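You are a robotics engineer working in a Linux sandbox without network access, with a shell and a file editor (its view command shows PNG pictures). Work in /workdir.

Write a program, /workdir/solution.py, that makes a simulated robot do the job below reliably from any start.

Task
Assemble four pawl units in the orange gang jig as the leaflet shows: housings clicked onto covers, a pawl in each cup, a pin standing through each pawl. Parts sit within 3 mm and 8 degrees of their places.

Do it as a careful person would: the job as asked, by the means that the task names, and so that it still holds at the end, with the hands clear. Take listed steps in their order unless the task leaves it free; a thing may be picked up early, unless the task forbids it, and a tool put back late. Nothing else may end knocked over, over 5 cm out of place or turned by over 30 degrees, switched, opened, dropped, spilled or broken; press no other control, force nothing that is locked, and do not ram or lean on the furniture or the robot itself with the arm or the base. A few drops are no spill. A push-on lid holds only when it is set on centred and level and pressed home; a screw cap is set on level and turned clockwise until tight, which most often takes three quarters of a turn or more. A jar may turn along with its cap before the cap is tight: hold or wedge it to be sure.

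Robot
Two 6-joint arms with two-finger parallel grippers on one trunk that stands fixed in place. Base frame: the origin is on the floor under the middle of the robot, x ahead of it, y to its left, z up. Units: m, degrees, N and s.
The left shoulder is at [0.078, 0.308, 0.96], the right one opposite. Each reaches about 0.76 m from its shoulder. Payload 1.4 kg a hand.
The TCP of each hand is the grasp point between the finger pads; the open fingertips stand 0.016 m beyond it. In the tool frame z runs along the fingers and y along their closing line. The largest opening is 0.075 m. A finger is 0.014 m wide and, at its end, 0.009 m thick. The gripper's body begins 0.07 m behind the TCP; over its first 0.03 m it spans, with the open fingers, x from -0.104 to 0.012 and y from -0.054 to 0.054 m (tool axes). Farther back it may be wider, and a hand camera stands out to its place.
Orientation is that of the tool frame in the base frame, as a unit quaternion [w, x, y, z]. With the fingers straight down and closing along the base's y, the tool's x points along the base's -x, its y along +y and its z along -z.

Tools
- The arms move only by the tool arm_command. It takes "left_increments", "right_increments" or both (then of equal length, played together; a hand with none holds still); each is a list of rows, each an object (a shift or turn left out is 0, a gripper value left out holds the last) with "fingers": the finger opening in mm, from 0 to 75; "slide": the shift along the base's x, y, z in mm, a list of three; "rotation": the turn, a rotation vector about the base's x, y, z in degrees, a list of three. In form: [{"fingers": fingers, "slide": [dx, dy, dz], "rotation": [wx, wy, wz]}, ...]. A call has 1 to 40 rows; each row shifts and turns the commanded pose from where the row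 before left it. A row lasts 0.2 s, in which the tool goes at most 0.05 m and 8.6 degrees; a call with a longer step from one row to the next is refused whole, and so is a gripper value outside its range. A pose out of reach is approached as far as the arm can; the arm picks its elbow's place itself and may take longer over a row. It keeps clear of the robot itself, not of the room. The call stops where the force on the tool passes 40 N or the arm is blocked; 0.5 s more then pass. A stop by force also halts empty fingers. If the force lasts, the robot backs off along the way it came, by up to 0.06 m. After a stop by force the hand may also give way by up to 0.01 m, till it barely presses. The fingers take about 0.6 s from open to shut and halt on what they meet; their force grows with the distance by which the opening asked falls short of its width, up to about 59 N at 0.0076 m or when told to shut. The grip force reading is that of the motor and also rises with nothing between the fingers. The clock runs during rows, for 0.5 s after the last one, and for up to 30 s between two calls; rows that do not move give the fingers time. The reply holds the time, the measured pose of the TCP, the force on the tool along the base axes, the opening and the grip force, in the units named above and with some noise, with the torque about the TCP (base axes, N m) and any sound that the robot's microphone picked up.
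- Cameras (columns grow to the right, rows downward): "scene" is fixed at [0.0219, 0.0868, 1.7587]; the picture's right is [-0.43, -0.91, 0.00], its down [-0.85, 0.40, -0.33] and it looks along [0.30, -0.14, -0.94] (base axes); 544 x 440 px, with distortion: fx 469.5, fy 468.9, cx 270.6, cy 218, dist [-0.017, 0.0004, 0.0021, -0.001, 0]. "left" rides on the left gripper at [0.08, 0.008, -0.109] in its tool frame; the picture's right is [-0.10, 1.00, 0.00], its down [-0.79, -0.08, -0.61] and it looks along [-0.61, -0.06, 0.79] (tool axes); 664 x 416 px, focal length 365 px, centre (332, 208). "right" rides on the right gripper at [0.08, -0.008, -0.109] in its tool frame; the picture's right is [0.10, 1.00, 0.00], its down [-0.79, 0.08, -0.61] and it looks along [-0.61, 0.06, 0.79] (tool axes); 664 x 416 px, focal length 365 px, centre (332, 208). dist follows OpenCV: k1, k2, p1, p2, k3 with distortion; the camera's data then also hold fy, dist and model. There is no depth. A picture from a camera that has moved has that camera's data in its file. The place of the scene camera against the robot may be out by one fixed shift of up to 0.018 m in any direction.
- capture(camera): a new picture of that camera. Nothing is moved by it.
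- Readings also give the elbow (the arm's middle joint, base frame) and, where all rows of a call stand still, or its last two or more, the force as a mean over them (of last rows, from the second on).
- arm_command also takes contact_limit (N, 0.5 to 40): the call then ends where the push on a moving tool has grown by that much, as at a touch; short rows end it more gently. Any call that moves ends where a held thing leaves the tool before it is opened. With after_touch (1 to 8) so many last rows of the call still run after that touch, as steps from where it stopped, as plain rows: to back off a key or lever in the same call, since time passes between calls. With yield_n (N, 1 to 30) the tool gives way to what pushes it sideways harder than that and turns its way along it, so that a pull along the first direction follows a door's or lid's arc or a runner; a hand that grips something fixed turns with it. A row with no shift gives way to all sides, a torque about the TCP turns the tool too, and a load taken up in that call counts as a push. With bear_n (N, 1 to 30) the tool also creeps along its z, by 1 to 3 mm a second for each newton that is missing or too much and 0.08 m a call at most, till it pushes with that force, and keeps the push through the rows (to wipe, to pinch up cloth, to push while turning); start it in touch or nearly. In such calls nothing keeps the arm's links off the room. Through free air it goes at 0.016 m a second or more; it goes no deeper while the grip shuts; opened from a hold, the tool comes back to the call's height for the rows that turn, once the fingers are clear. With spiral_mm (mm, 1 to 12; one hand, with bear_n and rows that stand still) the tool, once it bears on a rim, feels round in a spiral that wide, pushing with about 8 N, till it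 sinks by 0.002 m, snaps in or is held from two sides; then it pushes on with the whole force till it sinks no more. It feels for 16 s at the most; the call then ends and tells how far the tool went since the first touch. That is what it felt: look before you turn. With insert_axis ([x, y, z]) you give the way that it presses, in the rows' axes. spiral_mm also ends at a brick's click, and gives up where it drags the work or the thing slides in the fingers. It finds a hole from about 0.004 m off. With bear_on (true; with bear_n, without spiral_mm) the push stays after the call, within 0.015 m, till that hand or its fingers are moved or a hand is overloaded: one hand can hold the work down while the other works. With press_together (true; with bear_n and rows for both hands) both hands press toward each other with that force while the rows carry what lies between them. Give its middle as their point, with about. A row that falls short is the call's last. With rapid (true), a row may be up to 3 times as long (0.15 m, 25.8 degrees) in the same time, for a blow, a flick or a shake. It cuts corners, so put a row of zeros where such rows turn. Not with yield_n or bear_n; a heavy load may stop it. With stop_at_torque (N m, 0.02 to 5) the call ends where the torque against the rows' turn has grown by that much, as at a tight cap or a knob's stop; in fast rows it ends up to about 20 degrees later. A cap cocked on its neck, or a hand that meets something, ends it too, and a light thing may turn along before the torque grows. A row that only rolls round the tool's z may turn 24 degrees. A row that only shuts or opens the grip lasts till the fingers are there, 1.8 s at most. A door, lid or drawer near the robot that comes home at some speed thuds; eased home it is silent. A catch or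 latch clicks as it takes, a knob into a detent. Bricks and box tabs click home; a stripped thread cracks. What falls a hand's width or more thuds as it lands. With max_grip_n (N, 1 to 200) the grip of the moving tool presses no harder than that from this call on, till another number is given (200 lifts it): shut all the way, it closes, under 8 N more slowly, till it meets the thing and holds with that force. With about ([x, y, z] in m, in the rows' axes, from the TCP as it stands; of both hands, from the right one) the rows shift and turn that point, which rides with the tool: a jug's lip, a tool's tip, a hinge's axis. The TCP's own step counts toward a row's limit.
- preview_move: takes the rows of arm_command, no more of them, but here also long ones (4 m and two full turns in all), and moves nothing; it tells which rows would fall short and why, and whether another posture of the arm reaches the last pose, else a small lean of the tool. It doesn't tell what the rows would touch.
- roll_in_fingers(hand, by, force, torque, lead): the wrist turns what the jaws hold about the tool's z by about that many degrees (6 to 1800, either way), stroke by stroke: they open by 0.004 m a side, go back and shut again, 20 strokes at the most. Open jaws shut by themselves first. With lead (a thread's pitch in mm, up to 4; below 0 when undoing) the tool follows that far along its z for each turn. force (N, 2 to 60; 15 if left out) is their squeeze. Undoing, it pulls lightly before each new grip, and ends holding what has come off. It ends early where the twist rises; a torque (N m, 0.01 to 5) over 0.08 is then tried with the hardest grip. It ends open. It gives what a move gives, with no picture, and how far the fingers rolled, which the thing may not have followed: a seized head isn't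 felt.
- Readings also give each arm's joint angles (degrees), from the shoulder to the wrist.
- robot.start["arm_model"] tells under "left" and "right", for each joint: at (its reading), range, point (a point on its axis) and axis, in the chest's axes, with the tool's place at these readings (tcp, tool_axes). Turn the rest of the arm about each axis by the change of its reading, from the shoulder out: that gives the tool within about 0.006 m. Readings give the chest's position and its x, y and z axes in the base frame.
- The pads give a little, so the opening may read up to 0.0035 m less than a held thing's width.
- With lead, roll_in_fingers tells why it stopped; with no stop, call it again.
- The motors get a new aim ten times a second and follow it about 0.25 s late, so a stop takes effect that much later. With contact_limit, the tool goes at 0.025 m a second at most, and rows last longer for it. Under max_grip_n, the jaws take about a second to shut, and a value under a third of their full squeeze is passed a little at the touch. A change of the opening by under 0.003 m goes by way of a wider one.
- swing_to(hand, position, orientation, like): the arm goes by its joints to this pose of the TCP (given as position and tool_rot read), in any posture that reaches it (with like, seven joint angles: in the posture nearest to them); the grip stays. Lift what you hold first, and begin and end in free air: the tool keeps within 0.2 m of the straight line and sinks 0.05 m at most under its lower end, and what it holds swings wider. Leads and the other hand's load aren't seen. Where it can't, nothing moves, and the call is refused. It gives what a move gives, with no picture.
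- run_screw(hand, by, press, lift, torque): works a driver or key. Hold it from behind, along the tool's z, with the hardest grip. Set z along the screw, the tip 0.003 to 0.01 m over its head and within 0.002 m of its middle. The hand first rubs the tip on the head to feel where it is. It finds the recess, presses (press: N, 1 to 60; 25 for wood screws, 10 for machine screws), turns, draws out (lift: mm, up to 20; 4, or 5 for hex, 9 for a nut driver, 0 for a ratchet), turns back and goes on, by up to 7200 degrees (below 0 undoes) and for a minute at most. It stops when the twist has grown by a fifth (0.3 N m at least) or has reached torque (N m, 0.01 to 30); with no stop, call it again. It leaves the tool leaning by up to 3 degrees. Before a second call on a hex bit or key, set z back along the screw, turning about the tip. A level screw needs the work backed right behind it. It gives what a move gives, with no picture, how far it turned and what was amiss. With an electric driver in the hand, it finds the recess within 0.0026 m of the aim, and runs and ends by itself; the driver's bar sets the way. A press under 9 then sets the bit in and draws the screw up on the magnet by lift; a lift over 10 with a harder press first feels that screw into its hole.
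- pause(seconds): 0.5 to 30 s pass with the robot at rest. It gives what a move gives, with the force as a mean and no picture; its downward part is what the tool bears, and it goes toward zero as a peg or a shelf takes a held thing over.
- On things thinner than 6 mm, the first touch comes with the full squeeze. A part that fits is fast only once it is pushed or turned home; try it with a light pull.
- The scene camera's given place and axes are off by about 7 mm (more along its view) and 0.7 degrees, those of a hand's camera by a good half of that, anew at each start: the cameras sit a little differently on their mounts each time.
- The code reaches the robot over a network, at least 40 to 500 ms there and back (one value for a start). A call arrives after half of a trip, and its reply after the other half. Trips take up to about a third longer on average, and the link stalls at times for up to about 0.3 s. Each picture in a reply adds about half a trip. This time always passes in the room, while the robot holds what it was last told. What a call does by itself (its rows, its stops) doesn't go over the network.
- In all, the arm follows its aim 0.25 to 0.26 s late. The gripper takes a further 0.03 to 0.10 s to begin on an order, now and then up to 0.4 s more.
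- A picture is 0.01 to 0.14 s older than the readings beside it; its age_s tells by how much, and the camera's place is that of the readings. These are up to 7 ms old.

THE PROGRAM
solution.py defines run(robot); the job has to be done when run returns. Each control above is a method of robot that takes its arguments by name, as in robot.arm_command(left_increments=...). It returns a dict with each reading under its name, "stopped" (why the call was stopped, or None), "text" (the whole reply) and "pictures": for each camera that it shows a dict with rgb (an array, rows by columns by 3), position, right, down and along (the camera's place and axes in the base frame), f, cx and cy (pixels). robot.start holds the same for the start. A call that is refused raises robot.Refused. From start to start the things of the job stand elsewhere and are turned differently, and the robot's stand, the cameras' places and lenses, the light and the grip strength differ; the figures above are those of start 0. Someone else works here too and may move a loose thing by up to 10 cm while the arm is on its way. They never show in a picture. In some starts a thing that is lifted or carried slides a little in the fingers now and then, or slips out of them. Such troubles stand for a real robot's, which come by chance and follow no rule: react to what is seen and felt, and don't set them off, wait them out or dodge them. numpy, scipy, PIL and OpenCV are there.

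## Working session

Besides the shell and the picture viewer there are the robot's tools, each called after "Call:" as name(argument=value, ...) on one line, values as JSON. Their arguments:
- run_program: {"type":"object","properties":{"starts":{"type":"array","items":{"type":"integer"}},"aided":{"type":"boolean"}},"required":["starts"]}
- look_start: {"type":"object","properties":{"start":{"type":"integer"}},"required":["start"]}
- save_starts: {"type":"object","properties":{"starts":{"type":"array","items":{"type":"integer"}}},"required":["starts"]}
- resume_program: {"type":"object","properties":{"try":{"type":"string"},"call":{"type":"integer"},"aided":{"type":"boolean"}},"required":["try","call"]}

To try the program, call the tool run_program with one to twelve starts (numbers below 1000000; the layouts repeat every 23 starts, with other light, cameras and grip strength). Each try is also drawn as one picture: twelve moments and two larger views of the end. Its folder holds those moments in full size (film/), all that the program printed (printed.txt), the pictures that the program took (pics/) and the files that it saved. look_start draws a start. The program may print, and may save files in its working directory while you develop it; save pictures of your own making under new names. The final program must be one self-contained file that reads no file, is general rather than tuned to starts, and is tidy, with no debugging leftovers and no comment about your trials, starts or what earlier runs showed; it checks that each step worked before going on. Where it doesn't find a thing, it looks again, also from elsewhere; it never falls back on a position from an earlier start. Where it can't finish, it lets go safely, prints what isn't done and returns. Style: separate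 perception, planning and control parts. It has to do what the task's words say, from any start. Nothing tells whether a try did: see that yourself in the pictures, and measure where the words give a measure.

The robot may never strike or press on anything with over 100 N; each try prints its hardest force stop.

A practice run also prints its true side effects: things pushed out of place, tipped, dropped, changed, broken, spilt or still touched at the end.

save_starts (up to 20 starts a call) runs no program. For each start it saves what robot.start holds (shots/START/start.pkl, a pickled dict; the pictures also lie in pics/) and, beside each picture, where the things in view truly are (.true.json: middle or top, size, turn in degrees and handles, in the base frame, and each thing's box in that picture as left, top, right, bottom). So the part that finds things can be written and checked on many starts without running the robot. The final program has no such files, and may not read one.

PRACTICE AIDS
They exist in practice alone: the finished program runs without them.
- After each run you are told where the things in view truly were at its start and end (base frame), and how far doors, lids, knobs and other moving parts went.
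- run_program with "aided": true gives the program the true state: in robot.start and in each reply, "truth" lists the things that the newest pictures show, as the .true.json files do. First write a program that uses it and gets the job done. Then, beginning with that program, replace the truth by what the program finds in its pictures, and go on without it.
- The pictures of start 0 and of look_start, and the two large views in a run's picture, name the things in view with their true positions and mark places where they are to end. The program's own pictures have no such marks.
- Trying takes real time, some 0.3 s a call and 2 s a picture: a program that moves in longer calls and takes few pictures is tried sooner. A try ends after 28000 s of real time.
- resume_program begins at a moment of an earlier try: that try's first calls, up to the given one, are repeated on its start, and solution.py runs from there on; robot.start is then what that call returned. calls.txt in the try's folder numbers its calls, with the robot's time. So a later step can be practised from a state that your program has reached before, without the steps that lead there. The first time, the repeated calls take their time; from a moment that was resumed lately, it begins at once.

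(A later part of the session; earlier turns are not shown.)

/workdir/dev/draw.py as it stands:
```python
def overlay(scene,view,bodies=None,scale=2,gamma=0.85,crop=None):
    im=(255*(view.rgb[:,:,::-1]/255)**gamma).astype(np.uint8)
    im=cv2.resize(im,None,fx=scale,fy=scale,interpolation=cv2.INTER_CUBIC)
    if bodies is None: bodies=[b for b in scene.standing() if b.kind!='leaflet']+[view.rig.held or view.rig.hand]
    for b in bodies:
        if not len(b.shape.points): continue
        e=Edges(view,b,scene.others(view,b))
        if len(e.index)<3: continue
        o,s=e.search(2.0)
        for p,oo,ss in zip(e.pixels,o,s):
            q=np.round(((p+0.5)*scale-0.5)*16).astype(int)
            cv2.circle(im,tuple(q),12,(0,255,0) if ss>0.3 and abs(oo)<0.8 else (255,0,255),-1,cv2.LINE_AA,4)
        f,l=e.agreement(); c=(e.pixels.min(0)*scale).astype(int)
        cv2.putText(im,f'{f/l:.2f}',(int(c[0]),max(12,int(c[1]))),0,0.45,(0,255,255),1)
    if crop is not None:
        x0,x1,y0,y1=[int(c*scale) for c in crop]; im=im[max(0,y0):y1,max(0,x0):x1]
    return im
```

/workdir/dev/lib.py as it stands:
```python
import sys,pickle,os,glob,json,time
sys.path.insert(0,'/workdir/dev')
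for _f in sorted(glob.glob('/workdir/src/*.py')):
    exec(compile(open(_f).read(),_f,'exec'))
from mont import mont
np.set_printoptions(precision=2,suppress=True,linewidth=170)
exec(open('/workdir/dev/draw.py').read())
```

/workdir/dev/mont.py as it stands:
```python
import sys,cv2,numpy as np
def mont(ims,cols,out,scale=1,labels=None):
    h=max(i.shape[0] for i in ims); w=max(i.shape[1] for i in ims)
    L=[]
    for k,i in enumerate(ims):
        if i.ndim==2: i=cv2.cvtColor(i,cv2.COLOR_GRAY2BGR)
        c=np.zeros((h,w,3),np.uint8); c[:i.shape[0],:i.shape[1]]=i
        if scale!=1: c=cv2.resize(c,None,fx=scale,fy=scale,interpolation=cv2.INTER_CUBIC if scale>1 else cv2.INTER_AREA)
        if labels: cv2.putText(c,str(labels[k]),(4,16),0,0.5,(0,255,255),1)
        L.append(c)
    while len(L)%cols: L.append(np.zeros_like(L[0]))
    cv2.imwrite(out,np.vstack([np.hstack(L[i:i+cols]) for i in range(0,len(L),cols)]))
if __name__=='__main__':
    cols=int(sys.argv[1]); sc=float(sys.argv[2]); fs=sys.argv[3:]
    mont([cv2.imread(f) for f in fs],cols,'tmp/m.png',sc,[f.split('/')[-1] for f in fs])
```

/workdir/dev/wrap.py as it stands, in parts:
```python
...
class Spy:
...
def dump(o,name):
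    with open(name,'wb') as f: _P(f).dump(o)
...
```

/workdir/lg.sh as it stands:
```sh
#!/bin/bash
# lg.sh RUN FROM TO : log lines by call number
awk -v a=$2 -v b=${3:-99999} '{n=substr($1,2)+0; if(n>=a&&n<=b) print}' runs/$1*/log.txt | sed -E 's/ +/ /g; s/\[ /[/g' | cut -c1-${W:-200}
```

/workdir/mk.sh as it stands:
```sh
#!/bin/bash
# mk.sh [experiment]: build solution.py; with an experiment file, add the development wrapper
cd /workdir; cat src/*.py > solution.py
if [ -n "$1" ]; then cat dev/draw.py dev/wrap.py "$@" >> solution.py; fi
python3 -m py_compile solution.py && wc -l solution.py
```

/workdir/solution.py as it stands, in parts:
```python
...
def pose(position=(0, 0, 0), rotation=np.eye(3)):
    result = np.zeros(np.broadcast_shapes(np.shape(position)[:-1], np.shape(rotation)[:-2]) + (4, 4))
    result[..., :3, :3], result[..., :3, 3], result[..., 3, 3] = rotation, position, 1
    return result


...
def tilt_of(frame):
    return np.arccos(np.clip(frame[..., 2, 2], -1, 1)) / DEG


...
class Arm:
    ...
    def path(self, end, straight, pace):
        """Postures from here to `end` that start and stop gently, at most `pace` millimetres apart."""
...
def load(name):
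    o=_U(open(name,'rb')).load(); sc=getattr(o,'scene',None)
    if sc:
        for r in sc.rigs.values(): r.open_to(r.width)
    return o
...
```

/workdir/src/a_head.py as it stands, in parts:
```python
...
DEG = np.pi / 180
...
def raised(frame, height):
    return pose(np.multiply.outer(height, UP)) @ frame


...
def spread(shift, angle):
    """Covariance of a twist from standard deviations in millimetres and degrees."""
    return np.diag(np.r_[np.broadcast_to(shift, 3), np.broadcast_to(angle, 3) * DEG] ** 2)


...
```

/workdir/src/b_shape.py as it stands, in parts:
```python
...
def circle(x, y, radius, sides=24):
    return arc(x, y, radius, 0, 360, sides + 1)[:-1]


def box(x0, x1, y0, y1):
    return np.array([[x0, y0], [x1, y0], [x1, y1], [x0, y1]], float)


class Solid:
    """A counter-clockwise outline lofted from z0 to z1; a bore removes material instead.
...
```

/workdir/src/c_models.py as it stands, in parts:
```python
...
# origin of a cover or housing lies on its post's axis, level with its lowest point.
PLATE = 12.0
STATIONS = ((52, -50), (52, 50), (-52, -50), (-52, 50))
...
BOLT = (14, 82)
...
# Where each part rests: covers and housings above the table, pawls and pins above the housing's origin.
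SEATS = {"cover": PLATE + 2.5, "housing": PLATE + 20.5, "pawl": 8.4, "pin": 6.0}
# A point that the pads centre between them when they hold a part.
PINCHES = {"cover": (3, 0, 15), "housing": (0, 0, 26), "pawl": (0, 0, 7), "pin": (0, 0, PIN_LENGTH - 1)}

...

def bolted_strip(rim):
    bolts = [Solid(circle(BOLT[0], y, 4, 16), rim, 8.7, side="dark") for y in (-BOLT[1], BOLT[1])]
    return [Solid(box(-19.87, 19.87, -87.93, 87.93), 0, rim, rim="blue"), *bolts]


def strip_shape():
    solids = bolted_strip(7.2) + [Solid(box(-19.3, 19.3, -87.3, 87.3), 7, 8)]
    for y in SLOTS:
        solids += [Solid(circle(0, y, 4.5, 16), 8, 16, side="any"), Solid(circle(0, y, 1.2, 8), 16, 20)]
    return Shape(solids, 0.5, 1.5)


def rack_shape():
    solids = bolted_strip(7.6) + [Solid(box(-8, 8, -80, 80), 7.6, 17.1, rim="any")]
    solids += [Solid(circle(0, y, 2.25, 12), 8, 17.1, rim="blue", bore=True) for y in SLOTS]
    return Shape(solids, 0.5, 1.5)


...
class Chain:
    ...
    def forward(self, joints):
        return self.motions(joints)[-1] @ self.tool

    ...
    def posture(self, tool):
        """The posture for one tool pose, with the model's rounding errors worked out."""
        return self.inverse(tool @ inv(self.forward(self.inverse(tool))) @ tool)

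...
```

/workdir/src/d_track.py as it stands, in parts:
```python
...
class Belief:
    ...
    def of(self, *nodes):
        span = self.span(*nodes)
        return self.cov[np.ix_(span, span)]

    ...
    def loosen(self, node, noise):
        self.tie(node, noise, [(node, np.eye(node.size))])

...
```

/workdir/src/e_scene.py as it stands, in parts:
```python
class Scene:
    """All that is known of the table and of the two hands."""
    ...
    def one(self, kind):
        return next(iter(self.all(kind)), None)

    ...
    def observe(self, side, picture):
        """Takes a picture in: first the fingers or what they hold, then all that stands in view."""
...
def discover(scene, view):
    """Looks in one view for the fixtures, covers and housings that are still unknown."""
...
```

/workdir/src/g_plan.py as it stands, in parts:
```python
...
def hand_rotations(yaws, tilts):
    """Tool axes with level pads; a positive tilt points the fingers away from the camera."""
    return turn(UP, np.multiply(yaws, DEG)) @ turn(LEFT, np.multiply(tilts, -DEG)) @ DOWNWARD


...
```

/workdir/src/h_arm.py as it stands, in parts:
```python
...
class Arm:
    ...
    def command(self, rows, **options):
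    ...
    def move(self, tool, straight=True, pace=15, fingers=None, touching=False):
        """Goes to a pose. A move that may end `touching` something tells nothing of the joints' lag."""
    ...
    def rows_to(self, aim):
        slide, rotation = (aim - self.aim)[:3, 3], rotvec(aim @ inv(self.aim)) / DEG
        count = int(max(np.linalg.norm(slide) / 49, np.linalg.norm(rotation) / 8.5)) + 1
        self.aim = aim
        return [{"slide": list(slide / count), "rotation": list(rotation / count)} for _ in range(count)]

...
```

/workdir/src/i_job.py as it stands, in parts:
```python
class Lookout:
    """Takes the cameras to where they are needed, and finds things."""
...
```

View /workdir/tmp/m.png

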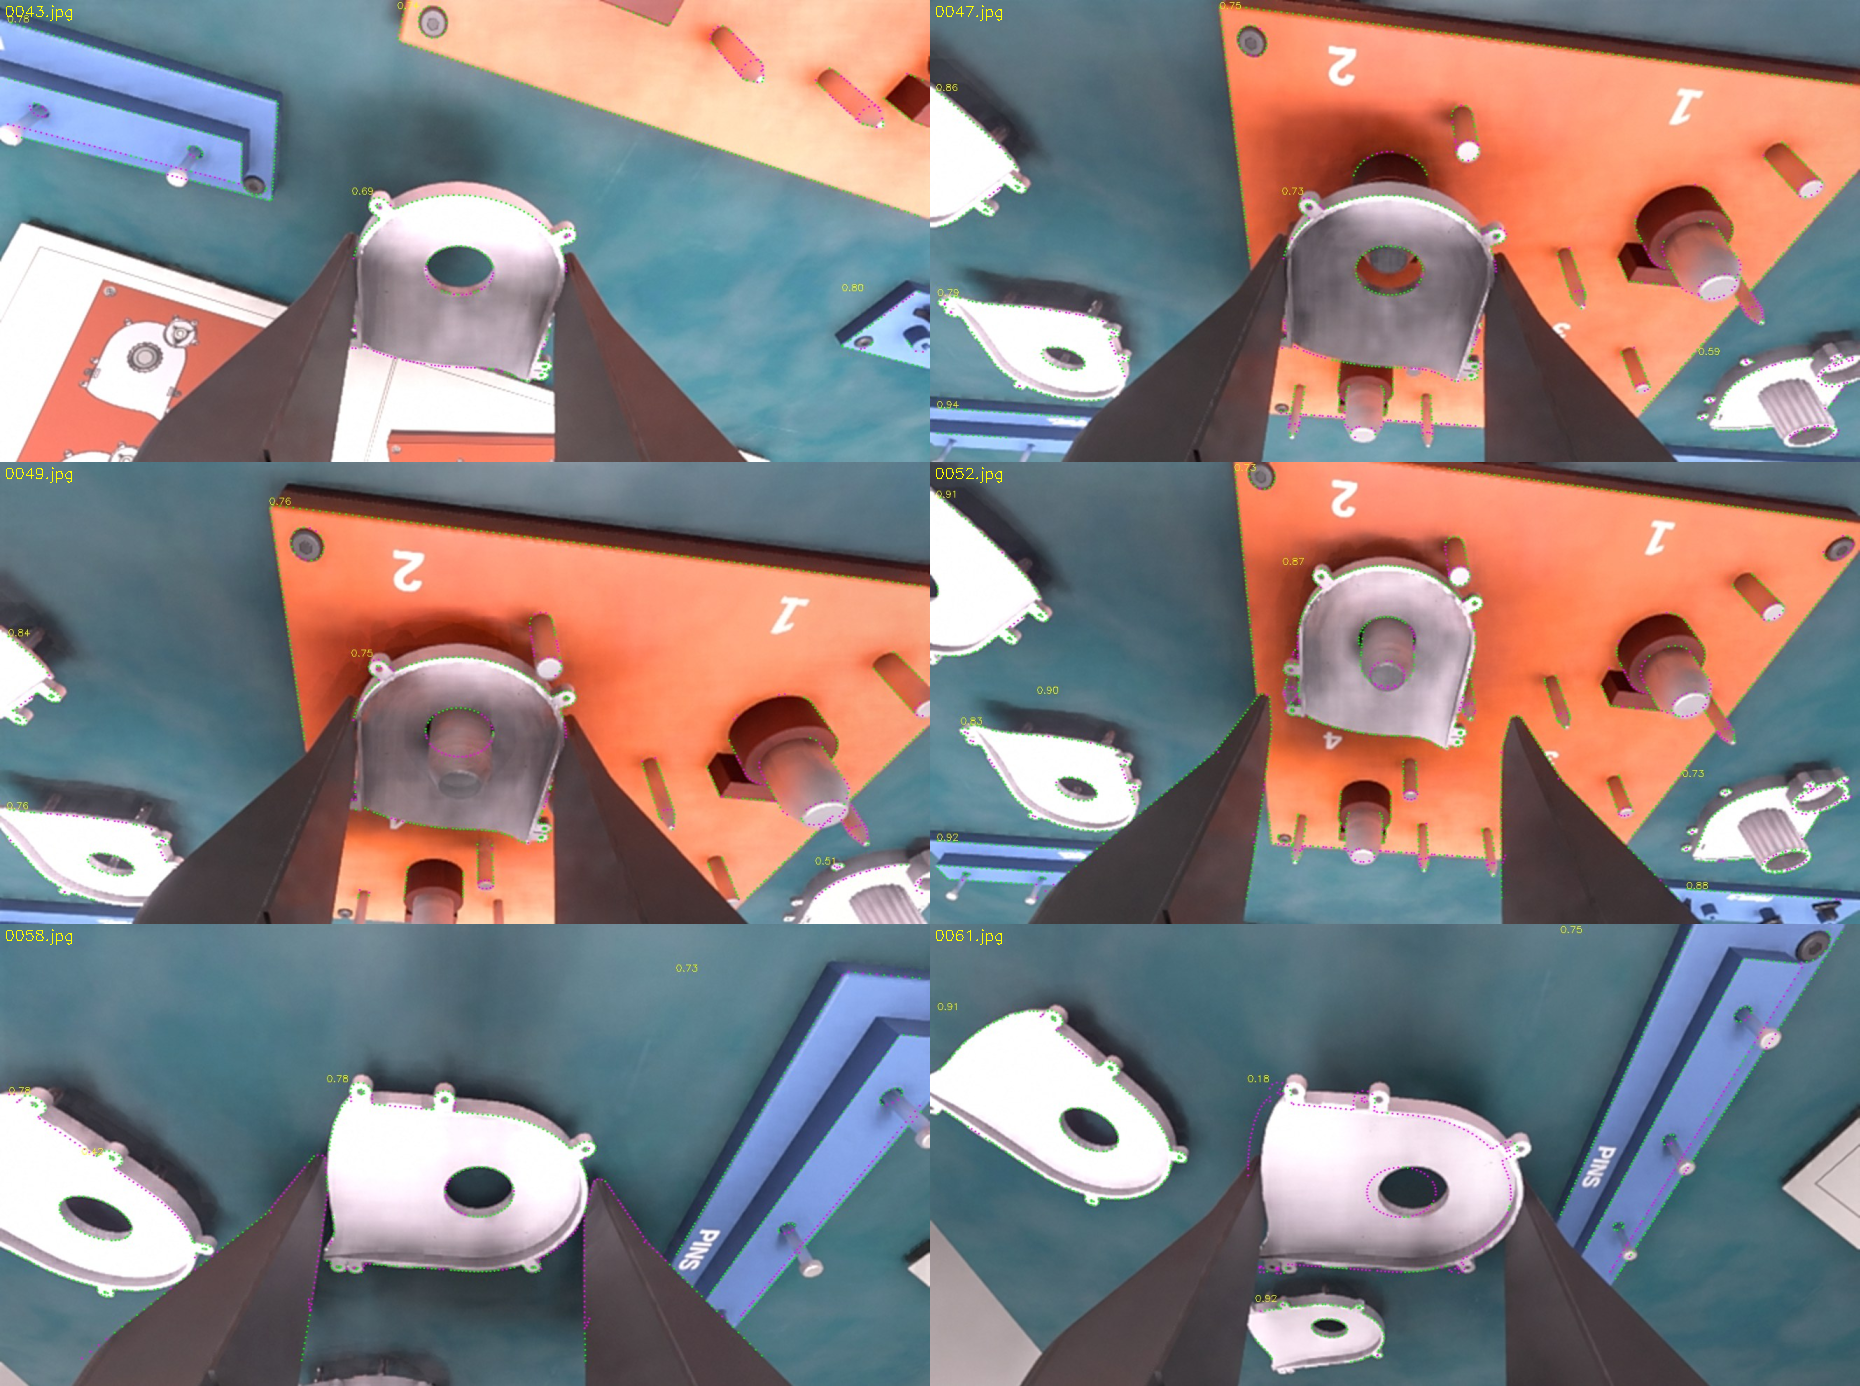

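```bash
cd /workdir && sed -i 's/^PLATE = 12.0/PLATE = 13.9/; s/"cover": PLATE + 2.5, "housing": PLATE + 20.5/"cover": PLATE + 3.5, "housing": PLATE + 21.5/; s/"cover": (3, 0, 15)/"cover": (5.8, 0, 15)/' src/c_models.py && ./mk.sh dev/x2.py
```

```text
1936 solution.py
```

Call:
run_program(starts=[0], aided=true)

```text
start 0: the program ran to its end; ended at 277 s after 136 calls; force stops 0; side effects: unit shell3 is still touched; picture: runs/011_start0/film.png
truly, at the start (base frame, m): small cover middle [0.42, -0.37, 0.75], turned -161.0 degrees; hub pawl middle [0.533, 0.246, 0.753], turned -87.0 degrees; small cover middle [0.339, -0.24, 0.75], turned 128.0 degrees; hub pawl middle [0.546, 0.21, 0.761], turned -50.0 degrees; small cover middle [0.448, -0.225, 0.75], turned 179.0 degrees; hub pawl middle [0.545, 0.145, 0.753], turned 13.0 degrees; small cover middle [0.539, -0.098, 0.75], turned 11.0 degrees; hub pawl middle [0.527, 0.117, 0.755], turned -167.0 degrees; small housing middle [0.314, 0.172, 0.757], turned 9.0 degrees; small housing middle [0.309, 0.324, 0.757], turned 79.0 degrees; small housing middle [0.448, 0.142, 0.757], turned 19.0 degrees; small housing middle [0.412, 0.278, 0.757], turned -90.0 degrees
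truly, at the end (base frame, m): small cover middle [0.42, -0.37, 0.75], turned -161.0 degrees; hub pawl middle [0.533, 0.246, 0.753], turned -87.0 degrees; small cover middle [0.339, -0.24, 0.75], turned 128.0 degrees; hub pawl middle [0.546, 0.21, 0.761], turned -50.0 degrees; small cover middle [0.45, 0.02, 0.767], turned 0.0 degrees; hub pawl middle [0.545, 0.145, 0.753], turned 13.0 degrees; small cover middle [0.346, -0.08, 0.767], turned 0.0 degrees; hub pawl middle [0.527, 0.117, 0.755], turned -167.0 degrees; pivot pin middle [0.545, -0.316, 0.76], turned -90.0 degrees; small housing middle [0.314, 0.172, 0.757], turned 9.0 degrees; small housing middle [0.309, 0.324, 0.757], turned 79.0 degrees; small housing middle [0.34, -0.08, 0.794], turned 0.0 degrees; small housing middle [0.412, 0.278, 0.757], turned -90.0 degrees; leaflet middle [0.738, -0.064, 0.873], turned -99.0 degrees
Traceback (most recent call last):
  File "solution.py", line 1923, in run
    arm=H.pick(part,mv); rig=arm.rig; log('width',rig.width,_N['last'][arm.side+'_grasp_force'],'inhand',to_twist(inv(mv.grasp)@inv(part.pose)@rig.hand.pose))
  File "solution.py", line 1797, in pick
    arm.travel(grasp(self.HOVER[part.kind]), approach_width(move.width))
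    ~~~~~~~~~~^^^^^^^^^^^^^^^^^^^^^^^^^^^^^^^^^^^^^^^^^^^^^^^^^^^^^^^^^^
  File "solution.py", line 1682, in travel
    raise Trouble("no clear way was found")
<run_path>.Trouble: no clear way was found
```

```bash
cd /workdir && W=260 ./lg.sh 011 60 | grep -v "TRUE small cover \[\(420\|339\)\|TRUE small housing \[\(314\|309\|412\)"
```

```text
[60 143s] look right 0.3s shift [2.2 0.65] han0.69/695 cov0.88/570 cov0.88/699 rac0.73/994 cov0.86/288
[61 146s] move r [442.6 -220.6 44.9] by 29.1 err [-3.35 -0.03 -1.66] rot [0.18 0.4 -0.08] F [-0.1, -0.2, -0.2] w 74.9
[62 146s] look right 0.4s shift [1.68 0.38] han0.58/692 cov0.88/551 cov0.86/775 rac0.70/1070 cov0.87/135
[63 149s] move r [442.7 -220.6 24.9] by 19.7 err [-2.77 0.39 -0.36] rot [-0.2 0.36 0.07] F [0.4, -0.4, 0.1] w 74.9
[64 149s] look right 0.2s shift [1.29 0.3 ] han0.44/692 cov0.81/442 cov0.82/768 rac0.73/915
[65 151s] move r [442.8 -220.7 28.9] by 4.1 err [-1.57 0.1 -0.72] rot [-0.16 -0.02 0. ] F [-1.6, -0.4, -1.2] w 74.9
[66 153s] move r [442.8 -220.7 24.9] by 3.6 err [1.84 0.27 0.63] rot [-0.09 -0.23 -0.1 ] F [-0.7, 0.6, 1.1] w 74.9
[67 153s] look right 0.2s shift [1.05 0.17] han0.47/692 cov0.83/463 cov0.57/740 rac0.60/946
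[68 155s] move r [443. -220.7 28.9] by 3.2 err [-0.04 -0.51 -1.61] rot [0.11 -0.06 -0.04] F [1.7, 0.4, -0.5] w 74.9
[69 156s] move r [443. -220.7 24.9] by 2.4 err [1.64 -0.52 1.15] rot [0.09 -0.24 -0.33] F [-2.0, -0.9, 0.9] w 74.9
[70 156s] look right 0.3s shift [0.55 0.15] han0.46/695 cov0.82/472 cov0.64/744 rac0.62/951
[71 159s] move r [443.1 -220.7 28.9] by 2.8 err [-1.2 0.55 -0.2 ] rot [0.02 0.34 0.13] F [2.0, 0.0, -1.9] w 74.9
[72 160s] move r [443.1 -220.7 24.9] by 4.0 err [-0.07 0.04 -0.57] rot [0.01 0.26 0.01] F [-2.3, 0.2, 0.7] w 74.9
[73 160s] look right 0.3s shift [0.69 0.13] han0.43/695 cov0.86/448 cov0.68/744 rac0.64/922
[75 165s] move r [443.6 -220.6 68.7] by 45.0 err [-0.2 -0.11 -2.14] rot [-0.1 0.49 -0.03] F [-0.1, 0.3, -1.9] w 69.6
[76 165s] look right 0.3s shift [1.68 0.32] cov0.79/799 cov0.91/570 rac0.78/1042 cov0.89/249
[76 165s] width 69.6 22.8 inhand [0.17 -0.23 0.29 -0. 0. 0.01]
[78 176s] move r [439.3 20.5 88.5] by 242.0 err [0.01 -2.3 0.31] rot [-0.57 0.43 -0.5 ] F [-2.9, -1.9, -0.3] w 69.5
[79 176s] look right 0.6s shift [1.35 0.73] cov0.67/799 hou0.75/18 hou0.75/414 jig0.65/1263 str0.77/87 cov0.14/19
[80 179s] move r [439.4 20.9 67.5] by 19.5 err [0.55 2.59 0.06] rot [0.34 -0.29 0.45] F [1.0, 1.1, 0.0] w 69.5
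[81 179s] look right 0.5s shift [0.87 0.25] cov0.67/799 hou0.83/456 jig0.67/1267 str0.86/87 cov0.15/41
[82 182s] move r [439.4 21.1 71.6] by 5.1 err [-0.61 1.33 2.17] rot [0.28 -0.37 0.4 ] F [2.1, 1.9, 0.3] w 69.5
[83 183s] move r [439.4 21.1 67.6] by 6.3 err [1.84 2.37 1.58] rot [0.6 -0.56 0.07] F [-2.3, -1.6, -0.8] w 69.5
[84 183s] look right 0.3s shift [0.48 0.13] cov0.67/799 hou0.77/30 hou0.79/438 jig0.71/1242 str0.83/87
[85 186s] move r [439.4 21.3 71.6] by 3.9 err [0.39 0.95 -1.68] rot [0.26 0.06 -0.01] F [0.5, 0.7, -0.3] w 69.5
[86 187s] move r [439.4 21.3 67.6] by 2.5 err [-0.77 0.17 -0.24] rot [0.13 0.22 0.08] F [0.2, 0.9, 0.2] w 69.5
[87 187s] look right 0.4s shift [0.62 0.19] cov0.68/799 hou0.82/447 jig0.71/1270 str0.90/81 cov0.10/63
[88 190s] move r [439.4 21.4 71.6] by 5.0 err [-0.4 -1. -0.28] rot [0. 0.08 -0.05] F [1.9, 1.0, -0.9] w 69.5
[89 191s] move r [439.4 21.4 67.6] by 3.9 err [1.57 0.31 3.34] rot [0.13 -0.19 -0.08] F [-1.6, -1.5, 0.0] w 69.5
[90 191s] look right 0.6s shift [0.35 0.2 ] cov0.67/799 hou0.83/18 hou0.81/444 jig0.71/1252 str0.87/75 cov0.18/34
[91 194s] move r [439.4 21.5 71.6] by 1.5 err [0.25 0.85 -1.41] rot [0.11 0.07 -0.03] F [1.8, 1.3, 1.1] w 69.5
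[92 196s] move r [439.4 21.5 67.6] by 2.7 err [0.25 1.14 2.48] rot [0.17 -0.08 0.13] F [1.2, 1.5, 0.4] w 69.5
[93 196s] look right 0.5s shift [0.72 0.12] cov0.67/799 hou0.80/447 jig0.72/1260 str0.91/81 cov0.17/31
[94 200s] move r [439.5 21.6 42.1] by 27.4 err [0.73 0.93 1. ] rot [0.2 -0.06 -0.06] F [0.1, 0.4, 0.7] w 69.5
[95 200s] look right 0.3s shift [0.8 0.56] cov0.77/796 hou0.85/279 jig0.61/1131 str0.78/33 cov0.59/110
[95 200s] DOWN [52.01 50.24 16.12] 0.11849834700894683 0.07987355446210097
[95 200s] TRUE small cover [450. 20. 27.] 0.0 0 [17. 37.]
[95 200s] TRUE small cover [346. -80. 27.] 0.0 0 [17. 37.]
[97 205s] move r [439. 22.8 87.1] by 45.0 err [1.8 2.41 4.47] rot [0.52 -0.45 0.09] F [2.6, 3.1, -0.3] w 74.9
[98 205s] look right 0.4s shift [1.48 0.49] han0.86/687 hou0.83/39 hou0.79/600 hou0.69/81 cov0.92/633 jig0.70/1526 str0.91/123
[98 205s] REL cover [52.11 50.34 15.99] yaw 0.1 tilt 0.1
[98 205s] TRUE small cover [450. 20. 27.] 0.0 0 [17. 37.]
[98 205s] TRUE small cover [346. -80. 27.] 0.0 0 [17. 37.]
[98 205s] plan 4.195058084999999 left 0 22.44 [330.15 -77.69 37.06] [0. 0. 34.6 2.49 1.91 0. ]
[99 216s] move r [270. -450. 240.] by 525.4 err [-2.11 3.84 -2.16] rot [0.61 0.49 0.01] F [0.1, 0.0, 1.0] w 74.9
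[100 221s] move l [436.4 144.7 79.2] by 347.8 err [-2.17 -2.09 1.9 ] rot [-0.36 0.1 -0.22] F [-1.0, 1.0, 0.1] w 37.8
[101 221s] look left 0.5s shift [1.01 0.41] han0.65/650 hou0.89/690 hou0.91/1105 cov0.94/132 jig0.78/642 str0.85/512
[102 224s] move l [436.5 144.5 54.3] by 27.5 err [2.63 2.69 1.86] rot [-0.13 -0.23 0.54] F [-0.3, -0.4, 1.2] w 37.8
[103 224s] look left 0.3s shift [0.46 0.17] han0.60/650 hou0.92/457 hou0.91/1072 jig0.85/408 str0.87/608
[104 226s] move l [436.5 144.5 58.3] by 4.9 err [-0.52 0.62 -1.31] rot [0.26 0.32 -0.24] F [1.8, -0.8, 0.2] w 37.8
[105 228s] move l [436.5 144.5 54.3] by 2.8 err [-1.09 0.43 -0.08] rot [0.25 0.31 0.41] F [-1.3, 1.2, 0.8] w 37.8
[106 228s] look left 0.4s shift [0.09 0.04] han0.56/650 hou0.93/462 hou0.91/1127 jig0.86/402 str0.87/584
[107 231s] move l [436.5 144.5 34.3] by 19.9 err [-0.36 0.19 1.31] rot [-0.16 -0.03 -0.09] F [0.3, -0.3, 0.9] w 37.8
[108 231s] look left 0.4s shift [0.7 0.19] han0.57/647 hou0.90/374 hou0.89/1117 jig0.90/252 str0.85/573
[110 236s] move l [435.2 144.5 77.8] by 45.0 err [0.25 -0.28 -3.19] rot [0.04 0.16 -0.05] F [0.2, -0.2, -0.8] w 21.3
[111 236s] look left 0.3s shift [0.81 0.3 ] hou0.89/1126 hou0.94/632 cov0.96/69 jig0.83/534 str0.88/542
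[111 236s] width 21.3 28.7 inhand [0.89 0.01 1.12 -0. -0. 0. ]
[112 239s] move l [436. 145.4 85. ] by 10.9 err [-0.96 0.56 -1. ] rot [-0.02 -0.06 -0.1 ] F [0.3, -0.1, -0.4] w 21.3
[113 242s] move l [330.5 -76.9 115.5] by 248.2 err [-2.04 -1.14 2.71] rot [-0.02 0.25 0.05] F [-1.6, 2.1, -0.9] w 21.3
[114 242s] look left 0.4s shift [1.45 0.44] hou0.87/1128 cov0.78/72 jig0.83/1100 rac0.99/147 cov0.88/225
[115 245s] move l [330.4 -76.8 94.5] by 21.8 err [1.05 -0.17 -3.34] rot [0.05 0.07 0.03] F [0.1, -1.9, 0.0] w 21.3
[116 245s] look left 0.4s shift [0.77 0.18] hou0.87/1128 cov0.94/33 jig0.81/1125 rac0.99/24 cov0.88/204
[117 248s] move l [330.3 -76.8 98.5] by 8.2 err [0.01 -1.75 -0.05] rot [-0.33 -0.15 -0.08] F [-1.6, 3.0, -0.7] w 21.3
[118 249s] move l [330.3 -76.8 94.5] by 4.3 err [-1.62 0.67 -1.55] rot [-0.01 0.1 -0.16] F [0.9, -0.7, 0.5] w 21.3
[119 249s] look left 0.4s shift [0.31 0.12] hou0.87/1129 cov0.86/39 jig0.78/1110 rac1.00/24 cov0.90/213
[120 252s] move l [330.3 -76.8 98.6] by 6.1 err [0.7 1.57 -1.26] rot [-0.14 -0.02 0.2 ] F [1.4, -2.9, -0.9] w 21.3
[121 254s] move l [330.3 -76.8 94.6] by 3.2 err [1.07 -0.02 0.44] rot [-0.01 -0.04 0.05] F [-1.3, 2.4, -1.2] w 21.3
[122 254s] look left 0.4s shift [0.42 0.13] hou0.87/1129 cov0.79/63 jig0.82/1139 rac0.99/69 cov0.91/210
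[123 256s] move l [330.3 -76.8 98.6] by 4.0 err [-0.82 -0.34 -0.26] rot [-0. -0.02 0. ] F [2.1, -1.2, 0.1] w 21.3
[124 258s] move l [330.3 -76.8 94.6] by 3.8 err [-0.15 0.51 -0.58] rot [-0.07 -0.05 -0.19] F [-0.1, 0.9, -0.4] w 21.3
[125 258s] look left 0.4s shift [0.24 0.2 ] hou0.87/1128 cov0.93/51 jig0.82/1123 rac0.99/39 cov0.92/219
[126 262s] move l [330.3 -76.9 69.1] by 24.8 err [0.11 -0.21 2.15] rot [-0.11 -0.12 -0.11] F [0.2, 0.3, 2.4] w 21.3
[127 262s] look left 0.2s shift [0.73 0.33] hou0.87/1129 jig0.80/1114
[127 262s] DOWN [-51.56 -49.89 35.99] -0.09767968656470376 0.0685914580181425
[127 262s] TRUE small housing [341. -80. 55.] 0.0 0 [38. 73.]
[127 262s] CALL 127
[128 265s] TEXT None | left joints allow a turn about the tool's z of: [70.0, -170.0] / heard: snap
[128 265s] F [0.8, -1.4, 7.4]
[129 265s] look left 0.2s shift [1.14 0.28] hou0.87/1129 jig0.80/1126
[129 265s] DOWN [-51.52 -50.27 34.86] -0.04898261851220406 0.20731735954815106
[129 265s] TRUE small housing [341. -80. 54.] 0.0 0 [37. 72.]
[130 268s] TEXT None | left joints allow a turn about the tool's z of: [70.0, -170.0]
[130 268s] F [-0.1, -2.9, 14.8]
[131 268s] look left 0.2s shift [2.26 0.33] hou0.87/1129 jig0.80/1113
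[131 268s] DOWN [-51.51 -50.3 34.82] -0.04984562468577922 0.6514657134019727
[131 268s] TRUE small housing [341. -81. 54.] 0.0 1 [36. 72.]
[132 272s] TEXT None | left joints allow a turn about the tool's z of: [70.0, -170.0]
[132 272s] F [-2.4, 3.7, 22.0]
[133 272s] look left 0.2s shift [3.64 0.32] hou0.87/1132 jig0.76/1116
[133 272s] DOWN [-51.48 -50.3 34.8 ] -0.08489919490762017 0.9644050853592446
[133 272s] TRUE small housing [340. -81. 54.] 0.0 1 [36. 73.]
[135 276s] move l [332.6 -79.5 111. ] by 45.0 err [-0.13 0.08 -41.42] rot [-0.23 -0.11 -0.14] F [-0.7, 0.2, 6.4] w 31.6
[136 276s] look left 0.4s shift [0.02 0.26] han0.63/653 hou0.87/1121 cov0.87/21 jig0.78/1213 cov0.72/167
[136 276s] REL housing [-51.66 -50.32 35.03] yaw 0.1 tilt 0.9
[136 276s] TRUE small housing [340. -80. 54.] 0.0 1 [36. 72.]
[136 276s] plan 0.174028803000013 left 0 22.44 [432.71 23.55 36.85] [0. 0. 34.6 2.72 1.57 0. ]
```

```bash
cd /workdir && cat dev/e3.py dev/e4.py | cut -c1-220; ./lg.sh 011 28 59 | grep "jig \[\|REL\|DOWN"; python3 - <<'E'
import sys; sys.path.insert(0,'/workdir'); import os; os.chdir('/workdir/tmp/dry')
import solution as S
L=S.load('/workdir/runs/011_start0/state.pkl')
for b in L.scene.bodies: print(b.kind,b.pose[:3,3].round(2),round(float(S.tilt_of(b.pose)),2))
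for s,a in L.arms.items(): print(s,(a.lag.terms/S.DEG).T.round(2).tolist(), a.rig.table.values)
E
```

```text
def steps(A,name,seq,shots=False,hold=1,**k):
    p0=A.p.copy(); c=np.zeros(3); print('--',name)
    for d in seq:
        A.cmd([{'slide':list(map(float,d))}]+[{}]*hold,**k); c+=d
        print('   cmd',c,'got',np.round((A.p-p0)*1000,1),'F',A.last[A.side+'_wrist_force'],'t',A.last['time'])
        if shots: A.shot('step '+name)
    A.cp=A.cp+c/1000
def run(robot):
    L=Arm(robot,'left'); R=Arm(robot,'right')
    L.go([0.33,0.3,0.93],DOWN); R.go([0.33,-0.25,0.93],DOWN)
    L.go([0.33,0.07,0.83],DOWN)
    for w in [75,60,45,30,15,8,0]:
        L.cmd([{'fingers':w},{}]); L.shot('finger')
    steps(L,'zero',[(0,0,0)]*2)
    steps(L,'x',[(1,0,0)]*6+[(-1,0,0)]*8,True)
    steps(L,'y',[(0,1,0)]*5+[(0,-1,0)]*7,True)
    steps(L,'z',[(0,0,1)]*6+[(0,0,-1)]*9,False)
    L.go([0.33,0.04,0.86],DOWN,fingers=20)
    R.go([0.33,-0.13,0.90],ori(90,20)); R.go([0.33,-0.06,0.87],ori(90,35)); R.shot('side'); L.shot('side')
    L.go([0.33,0.04,0.86],ori(-60,0)); R.shot('side'); L.shot('side')
    L.go([0.33,0.04,0.86],ori(-90,0)); R.shot('side'); L.shot('side')
    R.go([0.33,-0.2,0.93],ori(45,0))
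    L.go([0.345,0.06,0.80],DOWN,fingers=0); L.shot('pretouch')
    r=L.cmd([{'slide':[0,0,-4]}]*12,contact_limit=6); print(r['text']); L.shot('touch')
    steps(L,'press',[(0,0,-2)]*4); L.shot('touch')
    steps(L,'up',[(0,0,3)]*5); L.shot('touch')
    L.go([0.345,0.06,0.83],DOWN); L.go([0.33,0.35,0.93],DOWN)
    R.go([0.33,0.0,0.84],ori(40,0))
    for w in [75,45,15,0]:
        R.cmd([{'fingers':w},{}]); R.shot('finger')
    save()
def run(robot):
    A=Arm(robot,'left'); K=A.K; rng=np.random.default_rng(0); out=[]
    A.go([0.36,0.3,0.93],DOWN)
    def qnow(): return K.ik(A.p,A.R,np.radians(np.array(A.last['left_joint angles'])[K.idx]))[0]
    def play(qs,**k):
        rows=[]
        for q in qs:
            p,R,*_=K.fk(q); rows.append({'slide':list((p-A.cp)*1000),'rotation':list(Rot.from_matrix(R@A.cR.T).as_rotvec(degrees=True))}); A.cp=p; A.cR=R
        A.cmd(rows,**k)
    for P,R in (([0.36,0.08,0.85],DOWN),([0.5,0.0,0.85],ori(-30,25))):
        A.go(P,R); q0=K.ik(np.array(P),R,qnow())[0]; J=K.fk(q0)[2]
        up=np.linalg.solve(J,[0,0,0.001,0,0,0]); sg=np.where(np.abs(up)>1e-4,np.sign(up),1); print('up',np.degrees(up).round(3))
        for name,prof in (('slow',[1,1,.75,.5,.25,0,0]),('fast',[1,1,0,0]),('dither',[1,-.8,.6,-.45,.35,-.25,.15,-.1,0,0])):
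            E=[]
            for t in range(6):
                q=q0+np.linalg.solve(J,np.r_[rng.normal(size=3)*0.001,0,0,0])
                play([q+sg*np.radians(1.2)*a for a in prof]); E.append(np.r_[(A.p-A.cp)*1000,np.degrees(qnow()-q)*sg])
                if t>=4:
                    e=(A.p-A.cp)*1000
                    D=[]
                    for k in range(2):
                        play([K.ik(A.cp-(0,0,0.002*j),A.cR,q)[0] for j in (1,2,2)]); D.append((A.p-A.cp)*1000-e)
                    print('   descent drift',np.round(D,1).tolist())
            E=np.array(E); print(name,'mean',E.mean(0).round(2),'sd',E.std(0).round(2)); out.append(E)
    print(A.last['time'])
[28 89s] jig [381.5 -28.1 25.4] z0 1.04 yaw 0.4 tilt 0.1 
[55 131s] DOWN [-53.06 -50.34 17.09] -0.02505106766139899 0.47140056249422874
[58 136s] REL cover [-52.79 -50.44 17.07] yaw 0.1 tilt 0.2
housing [296.04 323.55   0.19] 0.08
housing [300.84 173.82   0.18] 0.24
housing [330.1  -77.84  36.75] 0.63
housing [399.77 284.12  -0.03] 0.14
cover [ 337.15 -243.11    0.26] 0.2
cover [432.71  24.01  17.34] 0.34
jig [381.1  -26.94   1.59] 0.23
rack [ 537.67 -245.08   -1.08] 0.1
strip [533.61 194.55  -0.48] 0.17
cover [329.65 -77.78  17.85] 0.29
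cover [ 421.67 -363.87    0.01] 0.05
leaflet [635. -45.   0.] 0.0
left [[-0.11, -0.55, -1.25, 1.26, 0.02, -0.14], [0.0, -0.05, 0.03, -0.05, 0.0, -0.0], [0.13, 0.47, 0.01, 0.1, 0.19, 0.14]] [739.11]
right [[-0.16, 0.18, -0.5, -0.71, -0.04, -0.22], [0.0, -0.04, 0.15, -0.1, 0.01, -0.0], [0.17, 0.29, 0.35, 0.41, 0.25, 0.16]] [737.29]
```

```bash
cd /workdir && ls runs/011_start0/pics | head -8; cat runs/011_start0/pics/001_*.json | head -c 600; cat > tmp/w10.py <<'E'
exec(open('/workdir/dev/lib.py').read())
def pics(run):
    for f in sorted(glob.glob(f'{run}/pics/*_left.png')+glob.glob(f'{run}/pics/*_right.png')):
        n=int(os.path.basename(f).split('_')[0])
        if n==0: continue
        p=json.load(open(f[:-3]+'json')); p['rgb']=cv2.imread(f)[:,:,::-1].copy(); yield n,f.split('_')[-1][:-4],p
if __name__=='__main__':
  for run,s in (('runs/011_start0',0),('runs/008_start23',23),('runs/008_start24',24)):
    st=pickle.load(open(f'shots/{s}/start.pkl','rb')); sc=Scene(st); done=False
    for k,(n,side,p) in enumerate(pics(run)):
        if k>=14: break
        v=sc.observe(side,p)
        if k<10: discover(sc,v)
        if sc.one('jig') and not done: sc.belief.loosen(sc.one('jig'),spread((0,0,4),0)); done=True
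    j=sc.one('jig'); print(s,[(b.kind[:3],round(b.pose[2,3],2)) for b in sc.bodies],np.sqrt(sc.belief.of(j)[2,2]),[r.table.values for r in sc.rigs.values()])
E
python3 tmp/w10.py
```

```text
000_left.json
000_left.png
000_right.json
000_right.png
000_scene.json
000_scene.png
001_left.json
001_left.png
{"position": [0.2057, 0.4298, 1.0836], "right": [0.095, 0.9954, 0.0086], "down": [0.7916, -0.0807, 0.6056], "along": [0.6035, -0.0507, -0.7957], "f": 364.9, "cx": 332.0, "cy": 208.0, "age_s": 0.075}0 [('hou', np.float64(0.06)), ('hou', np.float64(0.0)), ('hou', np.float64(-0.14)), ('hou', np.float64(-0.08)), ('cov', np.float64(0.09)), ('cov', np.float64(0.02)), ('jig', np.float64(2.09)), ('rac', np.float64(-0.37)), ('str', np.float64(-0.09)), ('cov', np.float64(-0.0)), ('cov', np.float64(0.01))] 0.20073215022121885 [array([739.95]), array([738.89])]
23 [('hou', np.float64(0.12)), ('hou', np.float64(-0.02)), ('hou', np.float64(-0.17)), ('jig', np.float64(1.93)), ('rac', np.float64(-0.42)), ('cov', np.float64(0.1)), ('cov', np.float64(0.03)), ('hou', np.float64(-0.03)), ('str', np.float64(-0.1)), ('cov', np.float64(-0.0)), ('cov', np.float64(0.16))] 0.17902357226180568 [array([740.77]), array([747.69])]
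24 [('hou', np.float64(0.01)), ('hou', np.float64(-0.07)), ('jig', np.float64(1.93)), ('rac', np.float64(-0.35)), ('cov', np.float64(0.1)), ('cov', np.float64(0.04)), ('hou', np.float64(-0.08)), ('hou', np.float64(0.02)), ('cov', np.float64(0.1)), ('str', np.float64(-0.03))] 0.17586194042420428 [array([742.25]), array([740.06])]
```

```bash
cd /workdir && sed -i 's/^PLATE = 13.9/PLATE = 15.9/; s/"cover": PLATE + 3.5, "housing": PLATE + 21.5/"cover": PLATE + 1.5, "housing": PLATE + 20.8/' src/c_models.py && python3 - <<'E'
s=open('/workdir/src/c_models.py').read()
s=s.replace('''def bolted_strip(rim):
    bolts = [Solid(circle(BOLT[0], y, 4, 16), rim, 8.7, side="dark") for y in (-BOLT[1], BOLT[1])]
    return [Solid(box(-19.87, 19.87, -87.93, 87.93), 0, rim, rim="blue"), *bolts]''','''def bolted_strip():
    bolts = [Solid(circle(BOLT[0], y, 4, 16), 7.2, 8.6, side="dark") for y in (-BOLT[1], BOLT[1])]
    return [Solid(box(-19.87, 19.87, -87.93, 87.93), 0, 7.2, rim="blue"), *bolts]''').replace('bolted_strip(7.2)','bolted_strip()').replace('bolted_strip(7.6) + [Solid(box(-8, 8, -80, 80), 7.6, 17.1,','bolted_strip() + [Solid(box(-8, 8, -80, 80), 7.2, 16.8,').replace('8, 17.1, rim="blue"','8, 16.8, rim="blue"')
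open('/workdir/src/c_models.py','w').write(s)
E
cat > dev/x3.py <<'E'
SAVE=False
def run(robot):
    L=Lookout(Spy(robot)); A=L.arms['left']; ch=A.rig.chain; rng=np.random.default_rng(0); D=[]
    def play(tag,qs):
        rows=[]
        for q in qs: rows+=A.rows_to(ch.forward(q))
        r=A.command(rows); D.append((tag,np.array(qs),A.rig.joints.copy(),r['left_wrist_force'],r['time']))
    for P,R in (((360,260,120),hand_rotations(0,0)),((500,200,120),hand_rotations(-40,20))):
        A.move(pose(P,R),False,40); q0=A.rig.joints.copy()
        play('init',[q0-1.0*DEG]*3)
        for k in range(14): play('up',[q0+(-0.95+0.05*k)*DEG]*2)
        for k in range(3): play('rest',[q0-0.3*DEG]*2)
        for k in range(20): play('down',[q0+(-0.35-0.05*k)*DEG]*2)
        up=np.sign(ch.posture(raised(ch.forward(q0),5))-q0+1e-5)
        amp=lambda a,n,rep:np.r_[np.repeat(np.linspace(a,a/8,n)*(-1.)**np.arange(n),rep),0]
        for name,prof in (('slow',np.r_[1,1,1,.85,.7,.55,.4,.25,.1,0,0,0]),('d1',amp(.8,20,1)),('d2',amp(.65,10,2)),('d2l',amp(.65,18,2)),('d3',amp(.55,12,3))):
            for t in range(6):
                q=q0+rng.normal(size=6)*0.25*DEG
                play(name,[q+up*a*DEG for a in prof])
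    pickle.dump((D,ch.__dict__),open('D.pkl','wb'))
E
./mk.sh dev/x3.py
```

```text
1926 solution.py
```

Call:
run_program(starts=[0,5])

```text
start 0: the program ran to its end; ended at 449 s after 138 calls; force stops 0; side effects: none; picture: runs/012_start0/film.png
truly, at the start (base frame, m): small cover middle [0.42, -0.37, 0.75], turned -161.0 degrees; hub pawl middle [0.533, 0.246, 0.753], turned -87.0 degrees; small cover middle [0.339, -0.24, 0.75], turned 128.0 degrees; hub pawl middle [0.546, 0.21, 0.761], turned -50.0 degrees; small cover middle [0.448, -0.225, 0.75], turned 179.0 degrees; hub pawl middle [0.545, 0.145, 0.753], turned 13.0 degrees; small cover middle [0.539, -0.098, 0.75], turned 11.0 degrees; hub pawl middle [0.527, 0.117, 0.755], turned -167.0 degrees; small housing middle [0.314, 0.172, 0.757], turned 9.0 degrees; small housing middle [0.309, 0.324, 0.757], turned 79.0 degrees; small housing middle [0.448, 0.142, 0.757], turned 19.0 degrees; small housing middle [0.412, 0.278, 0.757], turned -90.0 degrees
truly, at the end (base frame, m): small cover middle [0.42, -0.37, 0.75], turned -161.0 degrees; hub pawl middle [0.533, 0.246, 0.753], turned -87.0 degrees; small cover middle [0.339, -0.24, 0.75], turned 128.0 degrees; hub pawl middle [0.546, 0.21, 0.761], turned -50.0 degrees; small cover middle [0.448, -0.225, 0.75], turned 179.0 degrees; hub pawl middle [0.545, 0.145, 0.753], turned 13.0 degrees; small cover middle [0.539, -0.098, 0.75], turned 11.0 degrees; hub pawl middle [0.527, 0.117, 0.755], turned -167.0 degrees; small housing middle [0.314, 0.172, 0.757], turned 9.0 degrees; small housing middle [0.309, 0.324, 0.757], turned 79.0 degrees; small housing middle [0.448, 0.142, 0.757], turned 19.0 degrees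; small housing middle [0.412, 0.278, 0.757], turned -90.0 degrees; leaflet middle [0.738, -0.064, 0.873], turned -99.0 degrees

start 5: the program ran to its end; ended at 442 s after 138 calls; force stops 0; side effects: none; picture: runs/012_start5/film.png
truly, at the start (base frame, m): small cover middle [0.583, -0.052, 0.75], turned 90.0 degrees; hub pawl middle [0.583, 0.296, 0.753], turned -96.0 degrees; small cover middle [0.39, -0.268, 0.75], turned -158.0 degrees; hub pawl middle [0.596, 0.26, 0.761], turned -50.0 degrees; pivot pin middle [0.595, -0.178, 0.76], turned -90.0 degrees; small cover middle [0.507, -0.257, 0.75], turned 125.0 degrees; hub pawl middle [0.582, 0.212, 0.753], turned -31.0 degrees; small cover middle [0.385, -0.136, 0.75], turned 122.0 degrees; hub pawl middle [0.583, 0.171, 0.756], turned 34.0 degrees; small housing middle [0.371, 0.241, 0.757], turned -12.0 degrees; small housing middle [0.403, 0.436, 0.757], turned -41.0 degrees; small housing middle [0.501, 0.241, 0.757], turned -5.0 degrees; small housing middle [0.584, 0.414, 0.757], turned -163.0 degrees
truly, at the end (base frame, m): small cover middle [0.583, -0.052, 0.75], turned 90.0 degrees; small cover middle [0.39, -0.268, 0.75], turned -158.0 degrees; hub pawl middle [0.596, 0.26, 0.761], turned -50.0 degrees; small cover middle [0.507, -0.257, 0.75], turned 125.0 degrees; hub pawl middle [0.582, 0.212, 0.753], turned -31.0 degrees; pivot pin middle [0.595, -0.222, 0.76], turned -90.0 degrees; small cover middle [0.385, -0.136, 0.75], turned 122.0 degrees; hub pawl middle [0.583, 0.171, 0.756], turned 34.0 degrees; pivot pin middle [0.595, -0.266, 0.76], turned -90.0 degrees; small housing middle [0.371, 0.241, 0.757], turned -12.0 degrees; small housing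 middle [0.403, 0.436, 0.757], turned -41.0 degrees; small housing middle [0.501, 0.241, 0.757], turned -5.0 degrees; small housing middle [0.584, 0.414, 0.757], turned -163.0 degrees; leaflet middle [0.789, -0.044, 0.873], turned -79.0 degrees
```

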